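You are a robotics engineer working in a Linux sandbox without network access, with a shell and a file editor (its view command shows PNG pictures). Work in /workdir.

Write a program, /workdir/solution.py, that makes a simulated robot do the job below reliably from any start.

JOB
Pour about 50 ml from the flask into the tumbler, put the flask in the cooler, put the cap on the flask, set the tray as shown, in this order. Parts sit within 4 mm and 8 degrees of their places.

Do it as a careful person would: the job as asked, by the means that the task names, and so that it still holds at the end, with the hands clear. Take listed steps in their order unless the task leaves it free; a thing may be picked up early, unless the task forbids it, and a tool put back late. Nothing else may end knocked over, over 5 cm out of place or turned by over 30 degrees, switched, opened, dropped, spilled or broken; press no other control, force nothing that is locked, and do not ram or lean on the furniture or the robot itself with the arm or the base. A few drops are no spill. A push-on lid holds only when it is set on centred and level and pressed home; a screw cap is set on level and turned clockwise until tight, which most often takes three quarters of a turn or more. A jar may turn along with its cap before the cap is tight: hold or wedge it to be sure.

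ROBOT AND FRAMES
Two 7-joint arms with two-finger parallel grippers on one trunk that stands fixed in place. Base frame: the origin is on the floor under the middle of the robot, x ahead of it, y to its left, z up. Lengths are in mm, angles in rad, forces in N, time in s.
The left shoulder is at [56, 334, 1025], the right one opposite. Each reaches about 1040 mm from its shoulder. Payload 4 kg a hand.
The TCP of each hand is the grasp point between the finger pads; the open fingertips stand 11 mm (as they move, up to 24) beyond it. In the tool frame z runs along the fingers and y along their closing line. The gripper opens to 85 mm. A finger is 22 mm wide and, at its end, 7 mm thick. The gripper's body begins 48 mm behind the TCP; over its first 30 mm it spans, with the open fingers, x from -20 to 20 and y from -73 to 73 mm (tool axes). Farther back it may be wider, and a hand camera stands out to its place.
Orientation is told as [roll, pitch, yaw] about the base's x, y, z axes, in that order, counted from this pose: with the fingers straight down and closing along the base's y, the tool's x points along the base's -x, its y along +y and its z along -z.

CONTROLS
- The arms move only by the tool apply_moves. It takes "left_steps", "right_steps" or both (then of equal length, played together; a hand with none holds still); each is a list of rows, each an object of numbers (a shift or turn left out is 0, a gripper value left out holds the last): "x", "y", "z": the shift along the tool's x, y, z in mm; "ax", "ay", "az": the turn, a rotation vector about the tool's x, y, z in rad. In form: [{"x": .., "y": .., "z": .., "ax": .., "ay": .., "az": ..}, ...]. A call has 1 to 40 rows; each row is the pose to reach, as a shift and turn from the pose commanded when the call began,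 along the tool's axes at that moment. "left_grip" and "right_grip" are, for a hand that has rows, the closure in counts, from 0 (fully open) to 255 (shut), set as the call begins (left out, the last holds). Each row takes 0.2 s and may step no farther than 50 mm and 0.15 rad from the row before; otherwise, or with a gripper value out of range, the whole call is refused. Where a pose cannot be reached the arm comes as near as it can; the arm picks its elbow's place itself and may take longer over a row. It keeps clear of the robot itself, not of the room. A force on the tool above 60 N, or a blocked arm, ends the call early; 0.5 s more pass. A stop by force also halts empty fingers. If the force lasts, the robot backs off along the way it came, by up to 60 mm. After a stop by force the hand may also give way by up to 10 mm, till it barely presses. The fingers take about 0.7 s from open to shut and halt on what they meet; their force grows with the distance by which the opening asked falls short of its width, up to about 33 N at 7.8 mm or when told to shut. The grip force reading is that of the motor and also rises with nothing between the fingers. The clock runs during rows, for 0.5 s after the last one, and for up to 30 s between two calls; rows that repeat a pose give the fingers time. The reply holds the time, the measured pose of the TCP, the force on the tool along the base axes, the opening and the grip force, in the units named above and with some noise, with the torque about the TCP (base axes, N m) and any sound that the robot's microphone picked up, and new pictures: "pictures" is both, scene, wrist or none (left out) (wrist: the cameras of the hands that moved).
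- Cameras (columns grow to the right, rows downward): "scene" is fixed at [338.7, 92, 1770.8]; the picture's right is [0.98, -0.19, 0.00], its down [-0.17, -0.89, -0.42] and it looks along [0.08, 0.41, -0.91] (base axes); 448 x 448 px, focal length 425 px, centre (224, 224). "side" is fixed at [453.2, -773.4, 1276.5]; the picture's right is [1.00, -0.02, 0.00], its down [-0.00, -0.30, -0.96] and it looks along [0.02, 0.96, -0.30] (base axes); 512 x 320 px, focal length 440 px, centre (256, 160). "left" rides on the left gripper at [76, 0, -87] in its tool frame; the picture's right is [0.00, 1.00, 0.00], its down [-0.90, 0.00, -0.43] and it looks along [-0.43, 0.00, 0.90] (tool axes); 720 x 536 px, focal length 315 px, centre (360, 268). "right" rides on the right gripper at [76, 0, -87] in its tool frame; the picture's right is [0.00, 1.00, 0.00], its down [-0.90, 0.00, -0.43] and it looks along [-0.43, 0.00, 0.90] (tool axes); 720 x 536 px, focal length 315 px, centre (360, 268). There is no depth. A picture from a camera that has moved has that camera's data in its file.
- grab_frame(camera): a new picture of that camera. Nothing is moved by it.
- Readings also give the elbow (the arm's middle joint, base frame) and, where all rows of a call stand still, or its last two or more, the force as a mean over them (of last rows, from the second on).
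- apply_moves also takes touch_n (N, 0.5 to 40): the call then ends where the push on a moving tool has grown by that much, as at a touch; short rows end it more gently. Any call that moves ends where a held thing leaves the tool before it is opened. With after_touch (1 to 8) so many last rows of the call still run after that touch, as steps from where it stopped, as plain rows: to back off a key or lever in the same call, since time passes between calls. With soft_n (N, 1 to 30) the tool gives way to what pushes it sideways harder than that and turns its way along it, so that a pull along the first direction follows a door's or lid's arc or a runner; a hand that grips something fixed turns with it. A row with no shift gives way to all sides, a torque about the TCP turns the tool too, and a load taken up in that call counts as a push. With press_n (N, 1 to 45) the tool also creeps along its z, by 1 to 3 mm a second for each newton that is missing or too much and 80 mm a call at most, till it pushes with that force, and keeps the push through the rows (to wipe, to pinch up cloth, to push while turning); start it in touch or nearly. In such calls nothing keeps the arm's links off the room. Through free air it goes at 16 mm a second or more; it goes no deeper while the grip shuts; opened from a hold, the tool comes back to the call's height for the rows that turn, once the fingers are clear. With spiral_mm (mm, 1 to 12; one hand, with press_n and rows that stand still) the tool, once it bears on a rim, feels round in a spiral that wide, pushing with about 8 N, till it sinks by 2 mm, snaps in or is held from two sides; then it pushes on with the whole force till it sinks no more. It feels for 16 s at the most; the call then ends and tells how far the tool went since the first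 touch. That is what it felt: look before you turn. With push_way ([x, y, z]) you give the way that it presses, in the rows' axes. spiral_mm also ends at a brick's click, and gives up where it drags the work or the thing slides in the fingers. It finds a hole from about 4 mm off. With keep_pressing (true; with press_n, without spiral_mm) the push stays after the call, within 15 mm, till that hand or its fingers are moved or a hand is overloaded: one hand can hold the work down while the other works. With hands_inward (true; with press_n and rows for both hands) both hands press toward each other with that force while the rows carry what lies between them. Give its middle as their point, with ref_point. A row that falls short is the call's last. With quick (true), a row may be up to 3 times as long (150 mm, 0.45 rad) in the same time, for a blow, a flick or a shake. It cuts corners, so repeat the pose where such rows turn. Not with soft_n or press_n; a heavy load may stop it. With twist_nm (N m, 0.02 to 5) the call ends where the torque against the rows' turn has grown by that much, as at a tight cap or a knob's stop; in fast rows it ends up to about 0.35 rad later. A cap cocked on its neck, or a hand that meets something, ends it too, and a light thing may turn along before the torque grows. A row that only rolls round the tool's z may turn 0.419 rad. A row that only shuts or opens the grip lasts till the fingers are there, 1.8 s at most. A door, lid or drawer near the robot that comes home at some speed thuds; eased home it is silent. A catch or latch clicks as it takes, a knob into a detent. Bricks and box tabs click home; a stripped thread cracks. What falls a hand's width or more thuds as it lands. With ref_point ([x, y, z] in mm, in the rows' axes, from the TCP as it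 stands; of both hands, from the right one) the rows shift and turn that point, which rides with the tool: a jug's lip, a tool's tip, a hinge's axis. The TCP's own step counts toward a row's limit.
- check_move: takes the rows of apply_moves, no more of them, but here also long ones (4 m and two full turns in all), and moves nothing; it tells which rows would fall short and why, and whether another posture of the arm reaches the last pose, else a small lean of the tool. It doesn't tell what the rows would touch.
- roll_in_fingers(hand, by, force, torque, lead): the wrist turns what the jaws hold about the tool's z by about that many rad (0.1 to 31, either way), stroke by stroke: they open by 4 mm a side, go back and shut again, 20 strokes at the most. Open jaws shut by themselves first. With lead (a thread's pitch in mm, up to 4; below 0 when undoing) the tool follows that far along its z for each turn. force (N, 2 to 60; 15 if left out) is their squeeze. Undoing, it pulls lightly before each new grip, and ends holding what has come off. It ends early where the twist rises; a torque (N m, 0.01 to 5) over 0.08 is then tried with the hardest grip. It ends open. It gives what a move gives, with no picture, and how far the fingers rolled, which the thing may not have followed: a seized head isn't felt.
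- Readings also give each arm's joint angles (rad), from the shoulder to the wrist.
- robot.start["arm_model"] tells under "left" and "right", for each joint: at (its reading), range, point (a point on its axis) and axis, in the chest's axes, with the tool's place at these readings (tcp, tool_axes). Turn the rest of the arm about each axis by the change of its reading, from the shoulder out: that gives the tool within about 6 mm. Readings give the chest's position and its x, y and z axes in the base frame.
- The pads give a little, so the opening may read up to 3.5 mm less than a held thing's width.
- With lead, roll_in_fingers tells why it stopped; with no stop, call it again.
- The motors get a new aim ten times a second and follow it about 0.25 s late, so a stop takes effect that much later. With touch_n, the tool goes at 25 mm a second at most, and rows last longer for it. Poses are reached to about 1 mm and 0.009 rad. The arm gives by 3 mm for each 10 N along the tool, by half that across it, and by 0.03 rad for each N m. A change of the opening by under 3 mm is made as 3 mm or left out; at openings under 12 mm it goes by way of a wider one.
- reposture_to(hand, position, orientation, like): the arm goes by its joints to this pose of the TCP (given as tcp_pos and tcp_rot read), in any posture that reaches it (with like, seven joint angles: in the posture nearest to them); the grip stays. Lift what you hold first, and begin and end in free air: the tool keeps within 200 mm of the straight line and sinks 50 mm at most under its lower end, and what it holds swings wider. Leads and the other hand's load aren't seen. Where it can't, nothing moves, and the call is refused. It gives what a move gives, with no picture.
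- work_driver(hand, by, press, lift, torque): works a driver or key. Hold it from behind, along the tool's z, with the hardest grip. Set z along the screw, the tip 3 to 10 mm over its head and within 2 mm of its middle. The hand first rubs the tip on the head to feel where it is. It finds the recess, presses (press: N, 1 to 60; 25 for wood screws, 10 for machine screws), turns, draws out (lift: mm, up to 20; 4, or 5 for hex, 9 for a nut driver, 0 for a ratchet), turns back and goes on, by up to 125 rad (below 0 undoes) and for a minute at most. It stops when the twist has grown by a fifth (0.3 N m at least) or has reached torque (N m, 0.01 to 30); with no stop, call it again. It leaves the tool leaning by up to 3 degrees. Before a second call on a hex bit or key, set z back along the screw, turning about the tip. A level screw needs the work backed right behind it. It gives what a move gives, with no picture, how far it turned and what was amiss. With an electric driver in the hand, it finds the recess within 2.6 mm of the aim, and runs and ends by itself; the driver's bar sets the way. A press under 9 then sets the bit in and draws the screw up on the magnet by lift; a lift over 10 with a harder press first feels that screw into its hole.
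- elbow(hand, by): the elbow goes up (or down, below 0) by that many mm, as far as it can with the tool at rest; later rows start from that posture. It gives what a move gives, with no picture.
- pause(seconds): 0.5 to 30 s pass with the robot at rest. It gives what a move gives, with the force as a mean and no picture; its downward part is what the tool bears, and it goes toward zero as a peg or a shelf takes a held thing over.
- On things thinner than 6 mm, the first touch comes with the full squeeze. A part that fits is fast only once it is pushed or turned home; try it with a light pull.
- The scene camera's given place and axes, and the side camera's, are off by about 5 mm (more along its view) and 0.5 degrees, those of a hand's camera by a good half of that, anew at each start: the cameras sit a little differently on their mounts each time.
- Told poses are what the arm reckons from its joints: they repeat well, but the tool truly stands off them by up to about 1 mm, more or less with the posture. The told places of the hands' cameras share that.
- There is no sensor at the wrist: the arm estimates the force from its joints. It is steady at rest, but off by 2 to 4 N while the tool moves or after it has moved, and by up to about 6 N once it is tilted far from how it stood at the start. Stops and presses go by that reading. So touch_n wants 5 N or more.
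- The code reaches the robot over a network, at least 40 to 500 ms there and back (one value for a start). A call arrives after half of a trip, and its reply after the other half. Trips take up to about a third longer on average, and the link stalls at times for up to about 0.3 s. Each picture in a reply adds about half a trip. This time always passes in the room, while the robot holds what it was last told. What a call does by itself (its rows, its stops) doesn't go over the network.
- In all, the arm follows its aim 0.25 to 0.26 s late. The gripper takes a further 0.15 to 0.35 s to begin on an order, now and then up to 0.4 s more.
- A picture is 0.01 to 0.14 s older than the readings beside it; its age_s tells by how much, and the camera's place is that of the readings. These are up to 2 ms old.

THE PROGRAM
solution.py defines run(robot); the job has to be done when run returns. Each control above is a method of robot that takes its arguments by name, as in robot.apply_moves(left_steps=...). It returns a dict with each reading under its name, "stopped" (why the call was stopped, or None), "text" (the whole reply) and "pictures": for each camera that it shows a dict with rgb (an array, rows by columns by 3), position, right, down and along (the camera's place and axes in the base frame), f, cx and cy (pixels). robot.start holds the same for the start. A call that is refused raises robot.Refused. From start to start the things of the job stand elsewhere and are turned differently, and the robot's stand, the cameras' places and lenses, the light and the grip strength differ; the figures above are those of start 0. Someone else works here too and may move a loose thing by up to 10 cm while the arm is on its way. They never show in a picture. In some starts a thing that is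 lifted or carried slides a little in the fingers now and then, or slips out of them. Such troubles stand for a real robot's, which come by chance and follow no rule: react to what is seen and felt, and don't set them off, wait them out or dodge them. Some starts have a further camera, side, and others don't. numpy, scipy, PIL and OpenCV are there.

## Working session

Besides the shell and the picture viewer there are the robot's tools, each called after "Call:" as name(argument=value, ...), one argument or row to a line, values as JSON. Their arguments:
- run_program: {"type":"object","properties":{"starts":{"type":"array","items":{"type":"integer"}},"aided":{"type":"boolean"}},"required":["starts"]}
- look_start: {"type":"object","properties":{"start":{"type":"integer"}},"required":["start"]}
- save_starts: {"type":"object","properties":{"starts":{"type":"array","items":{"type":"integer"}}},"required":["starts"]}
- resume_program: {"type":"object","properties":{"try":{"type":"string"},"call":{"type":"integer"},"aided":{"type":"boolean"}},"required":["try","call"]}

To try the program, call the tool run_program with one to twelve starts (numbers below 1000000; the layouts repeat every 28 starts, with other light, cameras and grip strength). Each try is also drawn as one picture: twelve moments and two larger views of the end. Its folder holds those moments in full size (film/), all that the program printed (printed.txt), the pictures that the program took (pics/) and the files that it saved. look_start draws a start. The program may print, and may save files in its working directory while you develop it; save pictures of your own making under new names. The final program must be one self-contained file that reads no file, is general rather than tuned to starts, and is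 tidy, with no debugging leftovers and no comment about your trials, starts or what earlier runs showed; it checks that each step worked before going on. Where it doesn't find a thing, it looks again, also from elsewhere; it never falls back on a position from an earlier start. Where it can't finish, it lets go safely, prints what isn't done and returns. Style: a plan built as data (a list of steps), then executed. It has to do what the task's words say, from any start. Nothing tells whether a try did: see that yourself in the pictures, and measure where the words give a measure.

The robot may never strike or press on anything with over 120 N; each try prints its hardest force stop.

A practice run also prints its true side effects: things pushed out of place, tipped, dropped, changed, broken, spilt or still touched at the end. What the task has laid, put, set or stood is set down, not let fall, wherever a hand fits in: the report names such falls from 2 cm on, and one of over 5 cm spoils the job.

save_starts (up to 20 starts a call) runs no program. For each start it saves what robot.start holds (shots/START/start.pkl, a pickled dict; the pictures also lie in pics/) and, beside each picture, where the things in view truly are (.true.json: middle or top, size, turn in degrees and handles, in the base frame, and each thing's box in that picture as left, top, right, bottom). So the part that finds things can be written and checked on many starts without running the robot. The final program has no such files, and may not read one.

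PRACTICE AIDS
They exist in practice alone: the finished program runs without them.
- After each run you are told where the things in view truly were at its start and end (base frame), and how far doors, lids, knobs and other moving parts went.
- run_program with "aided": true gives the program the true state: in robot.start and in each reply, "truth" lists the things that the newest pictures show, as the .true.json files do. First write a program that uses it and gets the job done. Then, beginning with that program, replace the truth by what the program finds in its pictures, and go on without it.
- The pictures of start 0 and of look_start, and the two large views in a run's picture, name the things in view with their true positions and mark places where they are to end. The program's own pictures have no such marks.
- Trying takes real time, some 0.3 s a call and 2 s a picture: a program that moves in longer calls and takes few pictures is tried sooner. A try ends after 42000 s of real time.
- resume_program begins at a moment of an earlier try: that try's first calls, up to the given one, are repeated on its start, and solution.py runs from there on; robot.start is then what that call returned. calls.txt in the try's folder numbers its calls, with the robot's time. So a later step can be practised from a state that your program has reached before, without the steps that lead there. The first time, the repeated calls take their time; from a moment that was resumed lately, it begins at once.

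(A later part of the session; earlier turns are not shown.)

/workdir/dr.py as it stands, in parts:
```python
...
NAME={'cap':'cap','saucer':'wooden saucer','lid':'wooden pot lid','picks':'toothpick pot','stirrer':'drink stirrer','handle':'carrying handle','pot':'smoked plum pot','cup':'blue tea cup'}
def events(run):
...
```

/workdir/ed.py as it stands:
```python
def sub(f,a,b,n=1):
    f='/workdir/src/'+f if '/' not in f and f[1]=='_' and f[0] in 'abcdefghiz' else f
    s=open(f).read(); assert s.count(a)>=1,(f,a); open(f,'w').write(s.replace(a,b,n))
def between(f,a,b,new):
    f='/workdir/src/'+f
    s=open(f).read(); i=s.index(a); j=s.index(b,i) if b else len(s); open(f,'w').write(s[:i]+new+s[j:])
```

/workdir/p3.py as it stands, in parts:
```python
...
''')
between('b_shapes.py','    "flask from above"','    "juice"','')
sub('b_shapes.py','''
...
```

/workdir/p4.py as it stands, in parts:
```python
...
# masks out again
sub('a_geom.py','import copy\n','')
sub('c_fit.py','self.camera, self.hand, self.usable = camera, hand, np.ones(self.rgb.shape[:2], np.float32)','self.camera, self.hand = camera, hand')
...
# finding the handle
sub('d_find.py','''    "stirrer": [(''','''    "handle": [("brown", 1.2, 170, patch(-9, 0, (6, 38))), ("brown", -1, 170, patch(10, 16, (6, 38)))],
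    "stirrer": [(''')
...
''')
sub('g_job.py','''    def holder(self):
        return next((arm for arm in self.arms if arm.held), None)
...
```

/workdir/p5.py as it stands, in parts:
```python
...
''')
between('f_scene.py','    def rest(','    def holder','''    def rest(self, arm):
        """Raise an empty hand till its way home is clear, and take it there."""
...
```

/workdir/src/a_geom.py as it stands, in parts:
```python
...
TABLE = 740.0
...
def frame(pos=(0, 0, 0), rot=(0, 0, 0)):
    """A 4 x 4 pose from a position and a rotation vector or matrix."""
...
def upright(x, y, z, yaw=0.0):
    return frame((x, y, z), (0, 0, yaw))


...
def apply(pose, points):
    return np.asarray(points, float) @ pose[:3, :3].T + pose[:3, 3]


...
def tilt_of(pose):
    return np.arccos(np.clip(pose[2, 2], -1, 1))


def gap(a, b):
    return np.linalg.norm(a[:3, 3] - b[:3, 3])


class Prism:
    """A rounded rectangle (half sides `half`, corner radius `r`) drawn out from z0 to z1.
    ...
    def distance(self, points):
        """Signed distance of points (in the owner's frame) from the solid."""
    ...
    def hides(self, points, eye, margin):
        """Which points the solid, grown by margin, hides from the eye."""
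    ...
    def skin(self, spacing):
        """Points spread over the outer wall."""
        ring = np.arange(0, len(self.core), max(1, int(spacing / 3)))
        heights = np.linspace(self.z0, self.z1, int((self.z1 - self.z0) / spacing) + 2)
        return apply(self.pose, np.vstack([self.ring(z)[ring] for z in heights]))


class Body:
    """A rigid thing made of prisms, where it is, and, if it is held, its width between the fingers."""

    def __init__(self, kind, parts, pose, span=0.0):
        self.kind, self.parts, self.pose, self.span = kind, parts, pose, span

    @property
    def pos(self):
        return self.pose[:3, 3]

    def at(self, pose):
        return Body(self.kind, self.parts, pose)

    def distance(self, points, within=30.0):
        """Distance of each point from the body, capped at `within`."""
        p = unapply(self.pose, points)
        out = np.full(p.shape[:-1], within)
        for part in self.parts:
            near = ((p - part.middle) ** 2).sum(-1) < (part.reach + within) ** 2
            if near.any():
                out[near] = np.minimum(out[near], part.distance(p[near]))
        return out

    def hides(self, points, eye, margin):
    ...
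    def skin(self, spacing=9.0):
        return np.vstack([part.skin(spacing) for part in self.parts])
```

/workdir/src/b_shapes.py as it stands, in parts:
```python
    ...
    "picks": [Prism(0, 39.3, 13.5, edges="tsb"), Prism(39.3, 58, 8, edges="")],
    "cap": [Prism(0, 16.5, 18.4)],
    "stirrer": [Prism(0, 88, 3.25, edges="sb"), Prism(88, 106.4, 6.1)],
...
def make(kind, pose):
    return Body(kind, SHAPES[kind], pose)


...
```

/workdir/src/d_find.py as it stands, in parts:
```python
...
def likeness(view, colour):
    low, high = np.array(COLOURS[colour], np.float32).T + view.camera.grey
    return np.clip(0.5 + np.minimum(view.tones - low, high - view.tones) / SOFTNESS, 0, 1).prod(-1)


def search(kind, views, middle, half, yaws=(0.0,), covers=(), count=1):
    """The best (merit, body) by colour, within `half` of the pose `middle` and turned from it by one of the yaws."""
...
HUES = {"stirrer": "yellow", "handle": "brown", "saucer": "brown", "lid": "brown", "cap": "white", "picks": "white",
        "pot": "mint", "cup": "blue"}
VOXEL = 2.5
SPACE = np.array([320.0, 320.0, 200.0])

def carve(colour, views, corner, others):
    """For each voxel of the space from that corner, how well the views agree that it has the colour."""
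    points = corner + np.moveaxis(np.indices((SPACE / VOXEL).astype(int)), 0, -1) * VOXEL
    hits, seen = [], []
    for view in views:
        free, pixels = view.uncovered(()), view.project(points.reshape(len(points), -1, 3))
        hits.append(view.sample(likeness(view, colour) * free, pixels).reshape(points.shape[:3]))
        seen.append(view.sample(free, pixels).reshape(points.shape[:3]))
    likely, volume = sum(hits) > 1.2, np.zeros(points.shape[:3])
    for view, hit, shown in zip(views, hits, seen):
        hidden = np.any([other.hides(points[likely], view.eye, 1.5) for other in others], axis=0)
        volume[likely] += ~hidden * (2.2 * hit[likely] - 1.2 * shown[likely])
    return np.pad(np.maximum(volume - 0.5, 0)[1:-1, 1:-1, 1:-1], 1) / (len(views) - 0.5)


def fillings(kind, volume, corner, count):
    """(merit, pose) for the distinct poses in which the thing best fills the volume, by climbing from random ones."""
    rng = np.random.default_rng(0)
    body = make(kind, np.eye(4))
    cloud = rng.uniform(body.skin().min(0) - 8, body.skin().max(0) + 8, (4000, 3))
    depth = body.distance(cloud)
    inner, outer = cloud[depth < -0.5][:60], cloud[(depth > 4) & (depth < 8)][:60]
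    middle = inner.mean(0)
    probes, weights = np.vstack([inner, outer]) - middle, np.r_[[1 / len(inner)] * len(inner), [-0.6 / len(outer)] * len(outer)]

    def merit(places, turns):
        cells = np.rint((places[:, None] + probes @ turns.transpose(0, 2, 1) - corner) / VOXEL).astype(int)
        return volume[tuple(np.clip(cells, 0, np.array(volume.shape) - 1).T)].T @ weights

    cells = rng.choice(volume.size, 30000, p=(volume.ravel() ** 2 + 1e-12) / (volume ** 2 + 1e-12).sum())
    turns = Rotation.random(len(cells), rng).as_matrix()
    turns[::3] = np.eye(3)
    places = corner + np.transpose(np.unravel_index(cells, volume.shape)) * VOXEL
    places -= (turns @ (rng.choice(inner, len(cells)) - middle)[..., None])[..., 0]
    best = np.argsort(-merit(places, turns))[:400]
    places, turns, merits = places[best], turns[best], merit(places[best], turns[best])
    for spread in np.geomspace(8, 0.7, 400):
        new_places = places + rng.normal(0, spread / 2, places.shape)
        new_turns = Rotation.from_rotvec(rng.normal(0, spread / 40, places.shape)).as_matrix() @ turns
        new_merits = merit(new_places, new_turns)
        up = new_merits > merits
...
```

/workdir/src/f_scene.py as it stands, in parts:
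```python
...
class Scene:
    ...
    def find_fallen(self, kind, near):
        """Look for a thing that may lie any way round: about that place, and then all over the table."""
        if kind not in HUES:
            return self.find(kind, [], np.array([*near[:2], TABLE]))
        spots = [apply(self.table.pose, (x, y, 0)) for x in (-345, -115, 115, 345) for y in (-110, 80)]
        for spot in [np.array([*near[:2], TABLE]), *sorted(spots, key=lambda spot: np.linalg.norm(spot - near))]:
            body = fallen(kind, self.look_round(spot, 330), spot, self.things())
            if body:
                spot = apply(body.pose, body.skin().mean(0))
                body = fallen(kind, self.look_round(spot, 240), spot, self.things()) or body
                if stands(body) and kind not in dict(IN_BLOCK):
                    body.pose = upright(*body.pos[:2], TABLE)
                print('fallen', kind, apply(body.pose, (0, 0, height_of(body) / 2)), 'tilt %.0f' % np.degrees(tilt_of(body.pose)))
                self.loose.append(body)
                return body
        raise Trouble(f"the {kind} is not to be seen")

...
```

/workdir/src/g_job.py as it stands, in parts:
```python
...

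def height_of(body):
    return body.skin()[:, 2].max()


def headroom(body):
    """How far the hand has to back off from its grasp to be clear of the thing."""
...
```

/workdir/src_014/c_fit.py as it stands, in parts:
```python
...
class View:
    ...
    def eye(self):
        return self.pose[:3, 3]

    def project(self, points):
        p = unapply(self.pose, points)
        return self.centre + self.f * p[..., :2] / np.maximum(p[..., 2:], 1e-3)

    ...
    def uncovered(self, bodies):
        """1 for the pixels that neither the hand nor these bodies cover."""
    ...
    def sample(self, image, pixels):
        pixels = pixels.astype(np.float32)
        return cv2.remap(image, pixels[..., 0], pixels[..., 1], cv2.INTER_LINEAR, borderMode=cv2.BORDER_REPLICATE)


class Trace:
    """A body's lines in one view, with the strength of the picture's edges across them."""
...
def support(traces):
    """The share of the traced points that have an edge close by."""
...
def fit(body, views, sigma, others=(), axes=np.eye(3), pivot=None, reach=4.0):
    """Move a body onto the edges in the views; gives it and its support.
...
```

View /workdir/tmp/v.png

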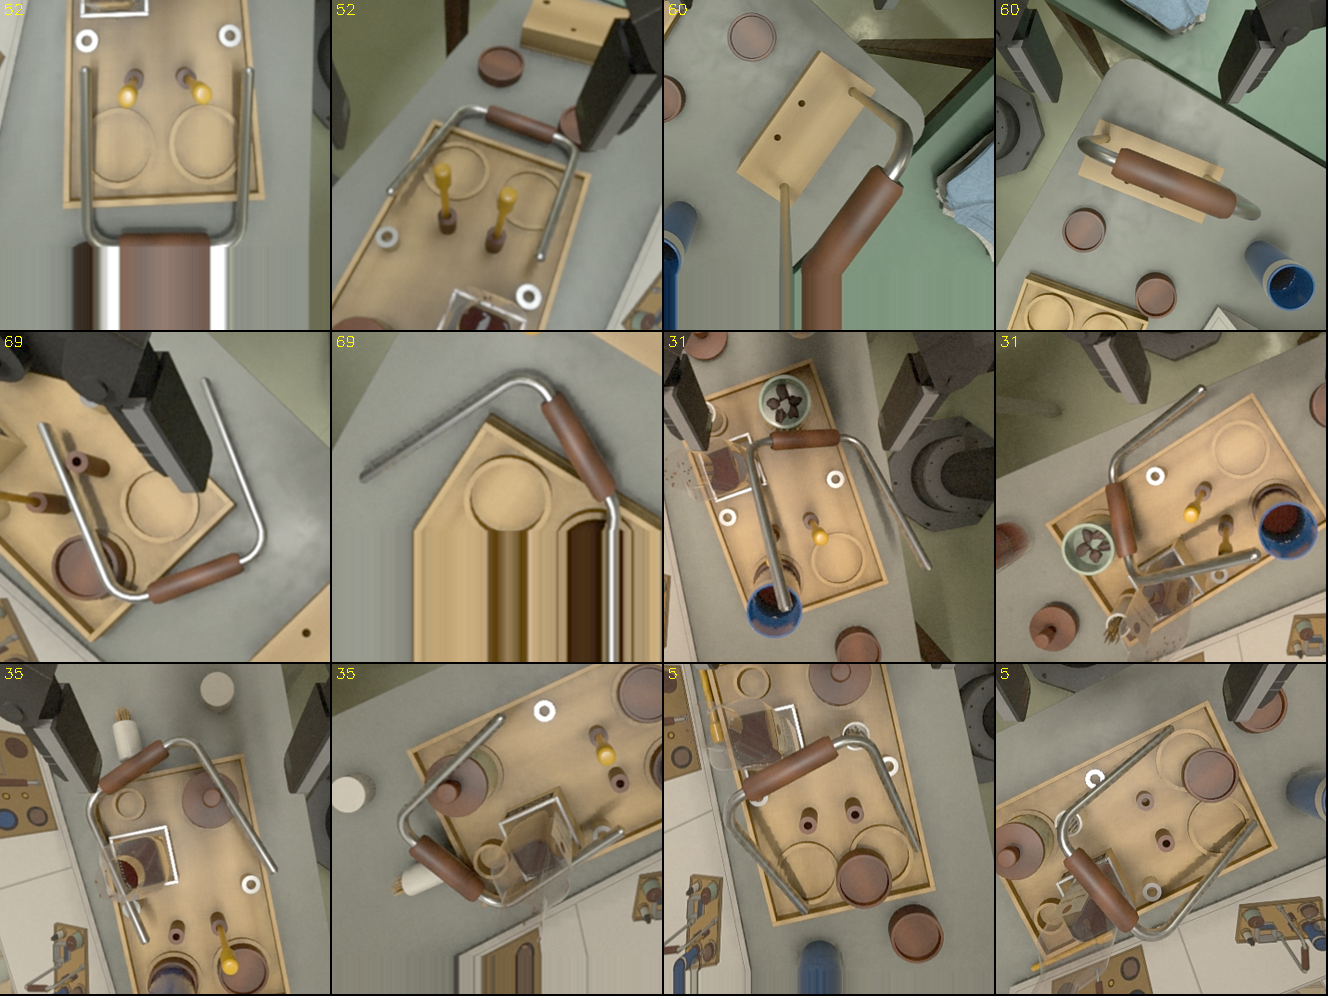

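```bash
cd /workdir && python3 - <<'E'
from ed import *
sub('b_shapes.py','''"cap": [Prism(0, 16.5, 18.4)],''','''"cap": [Prism(0, 16.5, 18.4, wall=2.7, edges="tbsf"), Prism(14, 16.5, 18.4, edges="")],''')
between('d_find.py','def carve(',None,'''def carve(colour, views, corner, others):
    """A function that tells for points in the space from that corner how well the views agree on their colour."""
    points = corner + np.moveaxis(np.indices((SPACE / VOXEL).astype(int)), 0, -1) * VOXEL
    hits, seen = [], []
    for view in views:
        free, pixels = view.uncovered(()), view.project(points.reshape(len(points), -1, 3))
        hits.append(view.sample(likeness(view, colour) * free, pixels).reshape(points.shape[:3]))
        seen.append(view.sample(free, pixels).reshape(points.shape[:3]))
    likely, volume = sum(hits) > 1.2, np.zeros(points.shape[:3])
    weight = np.full(likely.sum(), 0.5)
    for view, hit, shown in zip(views, hits, seen):
        open_to = ~np.any([other.hides(points[likely], view.eye, 1.5) for other in others], axis=0)
        volume[likely] += open_to * hit[likely]
        weight += open_to * shown[likely]
    volume[likely] = (volume[likely] / weight) ** 3
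    return np.pad(volume[1:-1, 1:-1, 1:-1], 1)


def fillings(kind, volume, corner, count):
    """The distinct poses in which the thing best fills the volume, found by climbing from random ones."""
    rng = np.random.default_rng(0)
    body = make(kind, np.eye(4))
    cloud = rng.uniform(body.skin().min(0) - 8, body.skin().max(0) + 8, (4000, 3))
    depth = body.distance(cloud)
    inner, outer = cloud[depth < -0.5][:60], cloud[(depth > 4) & (depth < 8)][:60]
    middle = inner.mean(0)
    probes = np.vstack([inner, outer]) - middle
    weights = np.r_[[1 / len(inner)] * len(inner), [-0.6 / len(outer)] * len(outer)]

    def merit(places, turns):
        cells = np.rint((places[:, None] + probes @ turns.transpose(0, 2, 1) - corner) / VOXEL).astype(int)
        return volume[tuple(np.clip(cells, 0, np.array(volume.shape) - 1).T)].T @ weights

    cells = rng.choice(volume.size, 30000, p=(volume.ravel() + 1e-12) / (volume + 1e-12).sum())
    turns = Rotation.random(len(cells), rng).as_matrix()
    places = corner + np.transpose(np.unravel_index(cells, volume.shape)) * VOXEL
    places -= (turns @ (rng.choice(inner, len(cells)) - middle)[..., None])[..., 0]
    best = np.argsort(-merit(places, turns))[:400]
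    places, turns, merits = places[best], turns[best], merit(places[best], turns[best])
    for spread in np.geomspace(8, 0.7, 300):
        new_places = places + rng.normal(0, spread / 2, places.shape)
        new_turns = Rotation.from_rotvec(rng.normal(0, spread / 40, places.shape)).as_matrix() @ turns
        new_merits = merit(new_places, new_turns)
        up = new_merits > merits
        places[up], turns[up], merits[up] = new_places[up], new_turns[up], new_merits[up]
    out = []
    for i in np.argsort(-merits):
        pose = frame(places[i], turns[i]) @ frame(-middle)
        if len(out) < count and merits[i] > 0.05 and all(gap(pose, other) > 10 or pose[2] @ other[2] < 0 for other in out):
            out.append(pose)
    return out


def colour_share(body, views, others):
    """How much of what shows of the thing has its colour."""
    points = apply(body.pose, body.parts[0].skin(5.0) if body.kind in ("handle", "picks") else body.skin(5.0))
    points += 0.15 * (points.mean(0) - points)
    hits, seen = 0.0, 10.0
    for view in views:
        pixels = view.project(points[~np.any([other.hides(points, view.eye, 1.5) for other in others], axis=0)])[None]
        if pixels.size:
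            free = view.uncovered(())
            hits += view.sample(likeness(view, HUES[body.kind]) * free, pixels).sum()
            seen += view.sample(free, pixels).sum()
    return hits / seen


def unrest(body, others):
    """By how many mm the thing floats, is sunk in the table, or has its middle outside of what it rests on."""
    points = apply(body.pose, body.skin(5.0))
    room = np.min([points[:, 2] - TABLE] + [np.maximum(other.distance(points), 0) for other in others], axis=0)
    resting = cv2.convexHull(points[room < room.min() + 3, :2].astype(np.float32))
    outside = -cv2.pointPolygonTest(resting, tuple(points[:, :2].mean(0)), True)
    return max(0.0, abs(room.min()) - 1.5) + max(0.0, outside - 3) / 3


def guesses(kind, views, spot, others):
    """Poses in which a fallen thing may lie: by the space that its colour fills, and level on the table or the tray."""
    corner = np.array([*(spot[:2] - SPACE[:2] / 2), TABLE - VOXEL])
    volume = carve(HUES[kind], views, corner, others)
    if kind == "handle":
        bars = [fit(make("bar", pose), views, (4, 4, 4, 0.15, 0.15, 0.15), others, reach=6.0)[0]
                for pose in fillings("bar", volume, corner, 4)]
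        poses = [bar.pose @ upright(0, 0, 0, roll) @ frame(rot=(np.pi / 2, 0, 0)) @ frame((0, 0, -165))
                 for bar in bars for roll in np.arange(0, 2 * np.pi, 0.04)]
        poses = [pose for pose in poses if pose[2, 3] > TABLE - 15]
        return sorted(poses, key=lambda pose: -support([Trace(view, make(kind, pose), others, 3) for view in views]))[:8]
    poses = fillings(kind, volume, corner, 8)
    level = [body.pose for height in (0, 8, 16)
             for _, body in search(kind, views, upright(*spot[:2], TABLE + height), SPACE[:2] / 2, covers=others[1:], count=2)]
    level += [upright(*apply(pose, (0, 0, 8))[:2], TABLE + height) for pose in poses[:2] for height in (0, 8)]
    return poses + level + [pose @ frame((0, 0, 16), (np.pi, 0, 0)) for pose in level if kind in ("cap", "saucer")]


def fallen(kind, views, spot, others):
    """The thing, if the views show it resting near the spot, whichever way round."""
    best = (0.55, None)
    for pose in guesses(kind, views, spot, others):
        body = make(kind, pose)
        for reach in (7.0, 3.0):
            body, backing = fit(body, views, (4, 4, 4, 0.1, 0.1, 0.1), others, pivot=body.middle, reach=reach)
        merit = backing + 0.4 * colour_share(body, views, others) - 0.02 * min(unrest(body, others), 10) - 0.02 * tilt_of(body.pose)
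        print('  cand %.2f: %.2f %.2f %.1f tilt %.0f' % (merit, backing, colour_share(body, views, others), unrest(body, others), np.degrees(tilt_of(body.pose))), body.middle) if DEBUG else 0
        best = max(best, (merit, body), key=lambda choice: choice[0])
    SCORE[0] = best[0]
    return best[1]
DEBUG = False; SCORE = [0]
''')
sub('d_find.py','''all(gap(pose, other) > 10 or pose[2] @ other[2] < 0 for other in out)''','''all(gap(pose, other) > 10 for other in out)''')
sub('d_find.py','''"""A function that tells for points in the space from that corner how well the views agree on their colour."""''','''"""For each voxel of the space from that corner, how well the views agree that it has the colour."""''')
sub('a_geom.py','''    def at(self, pose):
''','''    @property
    def height(self):
        return self.skin()[:, 2].max()

    @property
    def middle(self):
        return apply(self.pose, (0, 0, self.height / 2))

    def at(self, pose):
''')
import re
for f in ('f_scene.py','g_job.py'):
    s=open('src/'+f).read()
    s=s.replace('''def height_of(body):
    return body.skin()[:, 2].max()


''','')
    s=s.replace('apply(body.pose, (0, 0, height_of(body) / 2))','body.middle').replace('apply(body.pose, body.skin().mean(0))','body.middle').replace('height_of(body)','body.height')
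    open('src/'+f,'w').write(s)
E
cat > fe.py <<'E'
from dr import *
import dev,time,multiprocessing as mp
cv2.setNumThreads(1)
def job(a):
    run,k=a; D,E=CACHE[run]; e=E[k]; T=e['truth']; o=f"{run[4:]} {e['kind']} v{e['views'][0]} true tilt {T and T['tilt']}:"
    N=len(e['views'])//2
    for st,idx in enumerate((e['views'][:N],e['views'])):
        V=[D.view(i) for i in idx]; t=time.time()
        spot=e['lost'][:3,3] if st==0 or not T else np.array(T['centre'])
        b=fallen(e['kind'],V,spot,V[0].things)
        o+=(' none' if b is None else ' err %.0f tilt %.0f s%.2f'%(np.linalg.norm(b.middle-T['centre']) if T else -1,np.degrees(tilt_of(b.pose)),dev.SCORE[0]))+' (%.0fs) |'%(time.time()-t)
    return o
runs=[a for a in sys.argv[1:] if a[0]=='0']; kinds=[a for a in sys.argv[1:] if a in NAME]; dev.DEBUG='-v' in sys.argv
CACHE={r:events(r) for r in runs}
J=[(r,k) for r in runs for k,e in enumerate(CACHE[r][1]) if not kinds or e['kind'] in kinds]
J.sort(key=lambda a:CACHE[a[0]][1][a[1]]['kind'])
for o in (map(job,J) if dev.DEBUG else mp.Pool(2).imap(job,J)): print(o,flush=True)
E
export OMP_NUM_THREADS=1 OPENBLAS_NUM_THREADS=1; timeout 560 python3 fe.py 015_start{52,60,69,31,35,5} cap saucer lid picks
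```

```text
start52 cap v27 true tilt 8: err 1 tilt 7 s1.18 (4s) | err 0 tilt 7 s1.22 (10s) |
start60 cap v24 true tilt 180: none (4s) | err 2 tilt 1 s0.90 (7s) |
start69 cap v25 true tilt 77: err 1 tilt 78 s1.11 (6s) | err 1 tilt 78 s1.09 (12s) |
start31 cap v23 true tilt 0: err 1 tilt 1 s1.28 (4s) | err 0 tilt 1 s1.29 (9s) |
start35 cap v30 true tilt 0: err 1 tilt 1 s1.21 (4s) | err 1 tilt 1 s1.22 (7s) |
start5 cap v24 true tilt 180: err 2 tilt 4 s0.90 (4s) | err 1 tilt 2 s0.98 (8s) |
start52 lid v69 true tilt 0: err 1 tilt 4 s1.26 (3s) | err 1 tilt 2 s1.17 (6s) |
start60 lid v95 true tilt 0: err 2 tilt 2 s1.12 (3s) | err 2 tilt 3 s1.13 (6s) |
start69 lid v61 true tilt 0: err 1 tilt 2 s1.19 (4s) | err 1 tilt 1 s1.19 (7s) |
start31 lid v71 true tilt 74: err 167 tilt 140 s0.57 (4s) | none (7s) |
start35 lid v239 true tilt 0: err 1 tilt 3 s1.14 (3s) | err 1 tilt 3 s1.14 (6s) |
start5 lid v88 true tilt 0: err 1 tilt 3 s1.19 (3s) | err 1 tilt 2 s1.18 (6s) |
start52 picks v121 true tilt 90: err 105 tilt 1 s0.72 (4s) | err 99 tilt 20 s0.66 (10s) |
start60 picks v111 true tilt 0: err 1 tilt 1 s0.89 (3s) | err 2 tilt 0 s0.81 (5s) |
start31 picks v105 true tilt 90: err 19 tilt 89 s1.15 (4s) | err 0 tilt 91 s1.19 (9s) |
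start35 picks v269 true tilt 90: err 1 tilt 92 s1.08 (4s) | err 19 tilt 91 s1.10 (7s) |
start5 picks v111 true tilt 0: err 2 tilt 0 s0.92 (3s) | err 1 tilt 0 s0.89 (6s) |
start52 saucer v53 true tilt 0: err 1 tilt 2 s1.28 (4s) | err 1 tilt 1 s1.22 (8s) |
start60 saucer v79 true tilt 0: err 4 tilt 3 s1.15 (4s) | err 1 tilt 0 s1.13 (8s) |
start69 saucer v38 true tilt 0: err 2 tilt 2 s1.15 (5s) | err 2 tilt 4 s1.18 (10s) |
start31 saucer v32 true tilt 0: err 2 tilt 5 s1.19 (4s) | err 2 tilt 1 s1.16 (8s) |
start31 saucer v48 true tilt 0: err 1 tilt 1 s1.18 (4s) | err 1 tilt 2 s1.19 (8s) |
start35 saucer v191 true tilt 0: err 1 tilt 5 s1.22 (4s) | err 0 tilt 2 s1.19 (8s) |
start35 saucer v207 true tilt 0: err 0 tilt 4 s1.07 (4s) | err 1 tilt 1 s1.11 (9s) |
start5 saucer v63 true tilt 0: err 2 tilt 3 s1.20 (4s) | err 1 tilt 3 s1.18 (8s) |
```

```bash
cd /workdir && wc -l src/*.py && ls && ls runs | tail -20
```

```text
  244 src/a_geom.py
  106 src/b_shapes.py
  221 src/c_fit.py
  248 src/d_find.py
  302 src/e_motion.py
  244 src/f_scene.py
  341 src/g_job.py
  151 src/h_pour.py
   54 src/z_plan.py
 1911 total
an.py
ba.py
ba2.py
ba3.py
c1.py
c10.py
c2.py
c3.py
c4.py
c5.py
c6.py
c7.py
c8.py
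c9.py
col1.py
d1.py
d2.py
d3.py
d4.py
d5.py
d6.py
d7.py
d8.py
d9.py
dev.py
dp.py
dr.py
dv.py
ed.py
ex1.py
ex2.py
ex3.py
fake.py
fe.py
ff.py
fh.py
fl1.py
fl10.py
fl11.py
fl12.py
fl13.py
fl14.py
fl15.py
fl2.py
fl3.py
fl4.py
fl5.py
fl6.py
fl7.py
fl8.py
fl9.py
hv1.py
kq.py
lg.py
lib0.py
meas.py
mont.py
p1.py
p2.py
p3.py
p4.py
p5.py
pics
rs.py
runs
shots
sl.py
solution.py
src
src_012
src_014
start0
t52.py
t_dbg.py
t_drop.py
t_prec.py
t_run.py
t_survey.py
tf.py
tmp
tr.py
truth.py
uw.py
vw.py
wr.py
012_start52
013_start30
013_start31
013_start35
013_start37
013_start52
013_start60
013_start63
013_start66
013_start69
013_start71
013_start73
013_start74
014_start52
015_start31
015_start35
015_start5
015_start52
015_start60
015_start69
```

```bash
cd /workdir && cat src/a_geom.py src/b_shapes.py
```

```text
import contextlib
import functools
import itertools
from typing import NamedTuple

import cv2
import numpy as np
from scipy.spatial.transform import Rotation

# ---------------------------------------------------------------- geometry

TABLE = 740.0
UP = np.array([0.0, 0.0, 1.0])


def unit(v):
    return v / (np.linalg.norm(v, axis=-1, keepdims=True) + 1e-12)


def wrap(angle):
    return (angle + np.pi) % (2 * np.pi) - np.pi


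def frame(pos=(0, 0, 0), rot=(0, 0, 0)):
    """A 4 x 4 pose from a position and a rotation vector or matrix."""
    pose = np.eye(4)
    rot = np.asarray(rot, float)
    pose[:3, :3] = rot if rot.ndim == 2 else cv2.Rodrigues(rot)[0]
    pose[:3, 3] = pos
    return pose


def upright(x, y, z, yaw=0.0):
    return frame((x, y, z), (0, 0, yaw))


def inverse(pose):
    return np.linalg.inv(pose)


def apply(pose, points):
    return np.asarray(points, float) @ pose[:3, :3].T + pose[:3, 3]


def unapply(pose, points):
    return (np.asarray(points, float) - pose[:3, 3]) @ pose[:3, :3]


def shifted(pose, by):
    return frame(by) @ pose


def raised(pose, height):
    return shifted(pose, UP * height)


def turned(pose, rotvec, pivot):
    return frame(pivot, rotvec) @ frame(-np.asarray(pivot)) @ pose


def rotvec_of(matrix):
    return Rotation.from_matrix(matrix[:3, :3]).as_rotvec()


def yaw_of(pose):
    return np.arctan2(pose[1, 0], pose[0, 0])


def tilt_of(pose):
    return np.arccos(np.clip(pose[2, 2], -1, 1))


def gap(a, b):
    return np.linalg.norm(a[:3, 3] - b[:3, 3])


class Prism:
    """A rounded rectangle (half sides `half`, corner radius `r`) drawn out from z0 to z1.

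    With no sides it is a cylinder or cone, with no radius a box, with a `wall` hollow.
    `edges` names the lines that show in a picture: t top, i inner top, f inner foot,
    b bottom, s sides. In capitals they show only where a dark wall meets a bright level face.
    d is the rim of a dark top. They show only to an eye that is off the axis by an angle within `seen`.
    """

    def __init__(self, z0, z1, r=0.0, r_top=None, half=(0, 0), wall=None, at=(0, 0), rot=(0, 0, 0),
                 lift=0.0, edges="tbs", clear=False, seen=(0, 4)):
        self.z0, self.z1, self.r = z0, z1, r
        self.slope = 0.0 if r_top is None else (r_top - r) / (z1 - z0)
        self.half = np.array(half, float)
        self.wall, self.edges, self.clear, self.seen = wall, edges, clear, seen
        self.pose = frame((*at, lift), rot)
        self.middle = apply(self.pose, (0, 0, (z0 + z1) / 2))
        self.reach = np.hypot(np.hypot(*half) + max(r, r_top or 0), (z1 - z0) / 2)
        self.core, self.normal = self._contour()

    def _contour(self):
        core, normal = [], []
        signs = np.array([(1, 1), (-1, 1), (-1, -1), (1, -1), (1, 1)])
        for k in range(4):
            a, b = signs[k] * self.half, signs[k + 1] * self.half
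            count = int(np.ceil(self.r ** 0.5 * 2.5))
            for t in (np.arange(count) + 0.5) / max(count, 1):
                core.append(a)
                normal.append((k + t) * np.pi / 2)
            count = int(np.linalg.norm(b - a) ** 0.7 * 0.9)
            for t in (np.arange(count) + 0.5) / max(count, 1):
                core.append(a + t * (b - a))
                normal.append((k + 1) * np.pi / 2)
        normal = np.array(normal)
        return np.c_[core, np.zeros(len(core))], np.c_[np.cos(normal), np.sin(normal), 0 * normal]

    def radius(self, z):
        return self.r + self.slope * (z - self.z0)

    def ring(self, z, inset=0.0):
        return self.core + self.normal * (self.radius(z) - inset) + UP * z

    def outside(self, p):
        qx, qy = np.abs(p[..., 0]) - self.half[0], np.abs(p[..., 1]) - self.half[1]
        flat = np.hypot(np.maximum(qx, 0), np.maximum(qy, 0)) + np.minimum(np.maximum(qx, qy), 0)
        return flat - self.radius(np.clip(p[..., 2], self.z0, self.z1))

    def distance(self, points):
        """Signed distance of points (in the owner's frame) from the solid."""
        p = unapply(self.pose, points)
        side = self.outside(p)
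        if self.wall:
            side = np.maximum(side, -side - self.wall)
        end = np.maximum(self.z0 - p[..., 2], p[..., 2] - self.z1)
        return np.hypot(np.maximum(side, 0), np.maximum(end, 0)) + np.minimum(np.maximum(side, end), 0)

    def hides(self, points, eye, margin):
        """Which points the solid, grown by margin, hides from the eye."""
        p = unapply(self.pose, points)
        d = unapply(self.pose, eye) - p
        dz = np.where(np.abs(d[:, 2]) < 1e-6, 1e-6, d[:, 2])
        ta, tb = (self.z0 - margin - p[:, 2]) / dz, (self.z1 + margin - p[:, 2]) / dz
        t0, t1 = np.maximum(np.minimum(ta, tb), 0), np.minimum(np.maximum(ta, tb), 1)
        flat = np.hypot(d[:, 0], d[:, 1]) + 1e-9
        nearest = -(p[:, 0] * d[:, 0] + p[:, 1] * d[:, 1]) / flat ** 2
        span = (np.hypot(*self.half) + margin + 1) / flat
        lo, hi = np.clip(nearest - span, t0, t1), np.clip(nearest + span, t0, t1)
        t = np.c_[t0, t1, lo[:, None] + (hi - lo)[:, None] * np.linspace(0, 1, 9 if self.half.any() else 3)]
        side = self.outside(p[:, None] + t[..., None] * d[:, None])
        hit = (t1 > t0) & (side.min(1) < margin)
        return hit & (side.max(1) > -self.wall - margin) if self.wall else hit

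    def lines(self, eye):
        """Rows of (point, tangent, way to the brighter side or 0) on the lines seen from the eye."""
        eye = unapply(self.pose, eye)
        if not self.seen[0] <= np.arctan2(np.hypot(*eye[:2]), eye[2] - self.z1) <= self.seen[1]:
            return np.zeros((0, 9))
        along = np.cross(UP, self.normal)
        out = []
        for code in self.edges.replace("s", ""):
            inner, top = code in "iIfF", code in "tTiId"
            p = self.ring(self.z1 if top else self.z0, self.wall if inner else 0)
            outward = -self.normal if inner else self.normal
            facing = ((outward - UP * self.slope) * unit(eye - p)).sum(1)
            if code.isupper():
                keep, bright = facing > 0.12, -outward if top else outward
            else:
                open_end = eye[2] > self.z1 if top else eye[2] < self.z0
                keep, bright = (facing > 0) | open_end | self.clear, outward * (code == "d")
            out.append(np.c_[p, along, bright][keep])
        if "s" in self.edges:
            count = max(2, int((self.z1 - self.z0) ** 0.7))
            z = self.z0 + (np.arange(count) + 0.5) / count * (self.z1 - self.z0)
            for corner in {(sx * self.half[0], sy * self.half[1]) for sx in (1, -1) for sy in (1, -1)}:
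                d = eye[:2] - corner
                cosine = self.radius(eye[2]) / np.linalg.norm(d)
                for sign in (1, -1) if abs(cosine) < 0.98 else ():
                    angle = np.arctan2(d[1], d[0]) + sign * np.arccos(cosine)
                    n = np.array([np.cos(angle), np.sin(angle), 0])
                    if (n[:2] * corner >= 0).all():
                        p = np.array([*corner, 0]) + n * self.radius(z)[:, None] + UP * z[:, None]
                        out.append(np.c_[p, 0 * p + unit(UP + n * self.slope), 0 * p])
        rows = np.vstack(out + [np.zeros((0, 9))])
        rot = self.pose[:3, :3].T
        return np.c_[apply(self.pose, rows[:, :3]), rows[:, 3:6] @ rot, rows[:, 6:] @ rot]

    def skin(self, spacing):
        """Points spread over the outer wall."""
        ring = np.arange(0, len(self.core), max(1, int(spacing / 3)))
        heights = np.linspace(self.z0, self.z1, int((self.z1 - self.z0) / spacing) + 2)
        return apply(self.pose, np.vstack([self.ring(z)[ring] for z in heights]))


class Body:
    """A rigid thing made of prisms, where it is, and, if it is held, its width between the fingers."""

    def __init__(self, kind, parts, pose, span=0.0):
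        self.kind, self.parts, self.pose, self.span = kind, parts, pose, span

    @property
    def pos(self):
        return self.pose[:3, 3]

    @property
    def height(self):
        return self.skin()[:, 2].max()

    @property
    def middle(self):
        return apply(self.pose, (0, 0, self.height / 2))

    def at(self, pose):
        return Body(self.kind, self.parts, pose)

    def distance(self, points, within=30.0):
        """Distance of each point from the body, capped at `within`."""
        p = unapply(self.pose, points)
        out = np.full(p.shape[:-1], within)
        for part in self.parts:
            near = ((p - part.middle) ** 2).sum(-1) < (part.reach + within) ** 2
            if near.any():
                out[near] = np.minimum(out[near], part.distance(p[near]))
        return out

    def hides(self, points, eye, margin):
        p, eye = unapply(self.pose, points), unapply(self.pose, eye)
        ray = unit(p - eye)
        hidden = np.zeros(len(p), bool)
        for part in self.parts:
            to = part.middle - eye
            near = (to @ to - (ray @ to) ** 2 < (part.reach + 3) ** 2) & ~hidden
            if not part.clear and near.any():
                hidden[near] = part.hides(p[near], eye, margin)
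        return hidden

    def lines(self, eye, others=()):
        """The body's lines in the base frame, without what it or the others hide."""
        local_eye = unapply(self.pose, eye)
        rows = np.vstack([part.lines(local_eye) for part in self.parts])
        rot = self.pose[:3, :3].T
        rows = np.c_[apply(self.pose, rows[:, :3]), rows[:, 3:6] @ rot, rows[:, 6:] @ rot]
        rows = rows[~self.hides(rows[:, :3], eye, -0.25)]
        for other in others:
            rows = rows[~other.hides(rows[:, :3], eye, 1.5)]
        return rows

    def skin(self, spacing=9.0):
        return np.vstack([part.skin(spacing) for part in self.parts])


# ---------------------------------------------------------------- the things and the hand

FLOOR = 8.0
SEATS = {"near saucer": (-98.0, -41.0), "far saucer": (-98.0, 41.0), "pot": (100.0, -40.0),
         "picks": (115.0, 48.0), "cooler": (52.0, 40.0), "near tube": (-37.0, -24.0),
         "far tube": (-37.0, 24.0), "handle": (0.0, 0.0)}
LEG = 68.0


def tray_parts():
    parts = [Prism(0, FLOOR, half=(145, 90), edges=""),
             Prism(FLOOR, 17, half=(145, 90), wall=5, edges="tIF"),
             Prism(FLOOR, 40, half=(31, 31), wall=3, at=SEATS["cooler"], edges="t"),
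             Prism(FLOOR, 20, 17.7, wall=3.4, at=SEATS["picks"], edges="TIFB")]
    parts += [Prism(FLOOR, 13, 34.4, wall=4.5, at=SEATS[seat], edges="TIFB")
              for seat in ("near saucer", "far saucer", "pot")]
    parts += [Prism(FLOOR, 36, 8.85, wall=4.95, at=SEATS[seat], edges="tisb") for seat in ("near tube", "far tube")]
    parts += [Prism(FLOOR, 26, 9.95, wall=4.5, at=(0, y), edges="ti") for y in (-LEG, LEG)]
    return parts


def rod(a, b, r=0.0, **shape):
    """A prism from a to b, which differ in y and z only."""
    a, b = np.array(a, float), np.array(b, float)
    return Prism(0, np.linalg.norm(b - a), r, at=a[:2], lift=a[2],
                 rot=(np.arctan2(a[1] - b[1], b[2] - a[2]), 0, 0), **shape)


def handle_parts():
    parts = [rod((0, -42, 165), (0, 42, 165), 10.3)]
    for side in (1, -1):
        bend = [(0, side * (44 + 24 * np.cos(a)), 141 + 24 * np.sin(a)) for a in np.linspace(0, np.pi / 2, 5)]
        parts.append(Prism(0, 141, 4.7, at=(0, side * LEG), edges="sb"))
        parts += [rod(a, b, 4.7, edges="s") for a, b in zip(bend, bend[1:])]
    return parts


SHAPES = {
    "tray": tray_parts(),
    "neighbours": [Prism(0, 50, half=(150, 300), at=(-650, 0)), Prism(0, 140, half=(150, 300), at=(640, 0)),
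                   Prism(0, 280, half=(150, 120), at=(640, 180)), Prism(0, 900, half=(800, 50), at=(0, 305))],
    "unexplored": [Prism(0, 185, half=(700, 400)), Prism(0, 280, half=(700, 150), at=(0, 340))]
    + [Prism(0, 280, half=(150, 150), at=(x, 200)) for x in (-610, 610)],
    "table": [Prism(-20, 0, 30, half=(430, 195), edges="t")],
    "leaflet": [rod((0, 0.5, 0.5), (0, 134, 264.5), half=(210, 0.5)),
                Prism(0, 240, half=(208, 32), at=(0, 160), edges=""), Prism(0, 120, half=(208, 32), at=(0, 96), edges="")],
    "flask": [Prism(0, 90, 9, half=(16, 16), edges="", clear=True), Prism(90, 116, 27, 14, edges="", clear=True),
              Prism(116, 138, 14, edges="", clear=True), Prism(115, 116, 13.9, edges="d", clear=True, seen=(0, 0.25)),
              Prism(87, 88, 9, half=(16, 16), edges="t", clear=True, seen=(0, 0.25))],
    "juice": [Prism(-1, 0, 7.5, half=(16, 16), edges="d", clear=True)],
    "saucer": [Prism(0, 12, 28.7, edges="bs"), Prism(12, 15.6, 28.7, wall=3.3, edges="tI")],
    "cup": [Prism(0, 67.6, 22.6, 27, edges="tbs")],
    "tumbler": [Prism(0, 57, 22.6, 26.2, edges="", clear=True), Prism(57, 65.6, 26.5, wall=0.3, edges="tb", clear=True),
                Prism(65.6, 68, 26.7, edges="", clear=True)],
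    "pot": [Prism(0, 36, 28.5, wall=3.1, edges="tisb")],
    "lid": [Prism(0, 6.5, 25, edges=""), Prism(6.5, 11.4, 28.6), Prism(11.4, 19, 5.8, edges="s"),
            Prism(19, 30, 8.6, edges="ts")],
    "picks": [Prism(0, 39.3, 13.5, edges="tsb"), Prism(39.3, 58, 8, edges="")],
    "cap": [Prism(0, 16.5, 18.4, wall=2.7, edges="tbsf"), Prism(14, 16.5, 18.4, edges="")],
    "stirrer": [Prism(0, 88, 3.25, edges="sb"), Prism(88, 106.4, 6.1)],
    "handle": handle_parts(),
    "bar": [Prism(-42, 42, 10.3)],
    "block": [Prism(0, 32, half=(38, 85))],
}
FLASK_RIMS = [Prism(0, 90.5, 12.5, half=(12.5, 12.5)), Prism(0, 118.5, 14), Prism(0, 138.3, 14)]


def make(kind, pose):
    return Body(kind, SHAPES[kind], pose)


def filled_flask(pose, level):
    """The glass hardly shows: the flask is known by its neck from above, and else by the top of its juice."""
    juice = Prism(level - 1, level, 7.5, half=(16, 16), edges="d", clear=True, seen=(0.25, 4))
    return Body("flask", SHAPES["flask"] + [juice], pose)


def fingertip(opening):
    """How far the fingertips stand beyond the TCP."""
    return 11 + 57 * (np.sqrt(1 - (opening / 114 - 0.1045) ** 2) - 0.767)


@functools.cache
def hand_parts(opening):
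    """The gripper as its own camera sees it, in the tool frame."""
    tip, y = fingertip(opening), opening / 2
    parts = [Prism(-100, -47, half=(9, 22), edges=""), Prism(-100, -68, half=(15, 42), edges="")]
    for side in (1, -1):
        parts += [Prism(tip - 37.5, tip, half=(11, 3.5), at=(0, side * (y + 3.5))),
                  Prism(tip - 38, tip - 6, half=(9, 3.5), at=(0, side * (y + 10.5)), edges=""),
                  Prism(tip - 51, tip - 36, half=(14, 14), at=(0, side * (y + 16)), edges=""),
                  rod((0, side * (y + 24), tip - 44), (0, side * (54 + y * 0.27), -70 - y * 0.45), half=(14, 7), edges=""),
                  rod((0, side * (y + 7), tip - 40), (0, side * 13, -84), half=(19.5, 7), edges="")]
    return parts


@functools.cache
def hand_skin(opening):
    """Points on the gripper, its camera and the wrist, in the tool frame."""
    gripper = [part.skin(7.0) for part in hand_parts(opening)]
    rear = [Prism(-119, -82, half=(14, 19), at=(-41, 0)), Prism(-113, -81, half=(17, 13), at=(84, 0)),
            Prism(-125, -105, half=(17, 6), at=(52, 0)), Prism(-166, -138, half=(22, 46), at=(58, 0)),
            Prism(-230, -100, 39), Prism(-355, -230, 50)]
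    return np.vstack(gripper + [part.skin(14.0) for part in rear])
```

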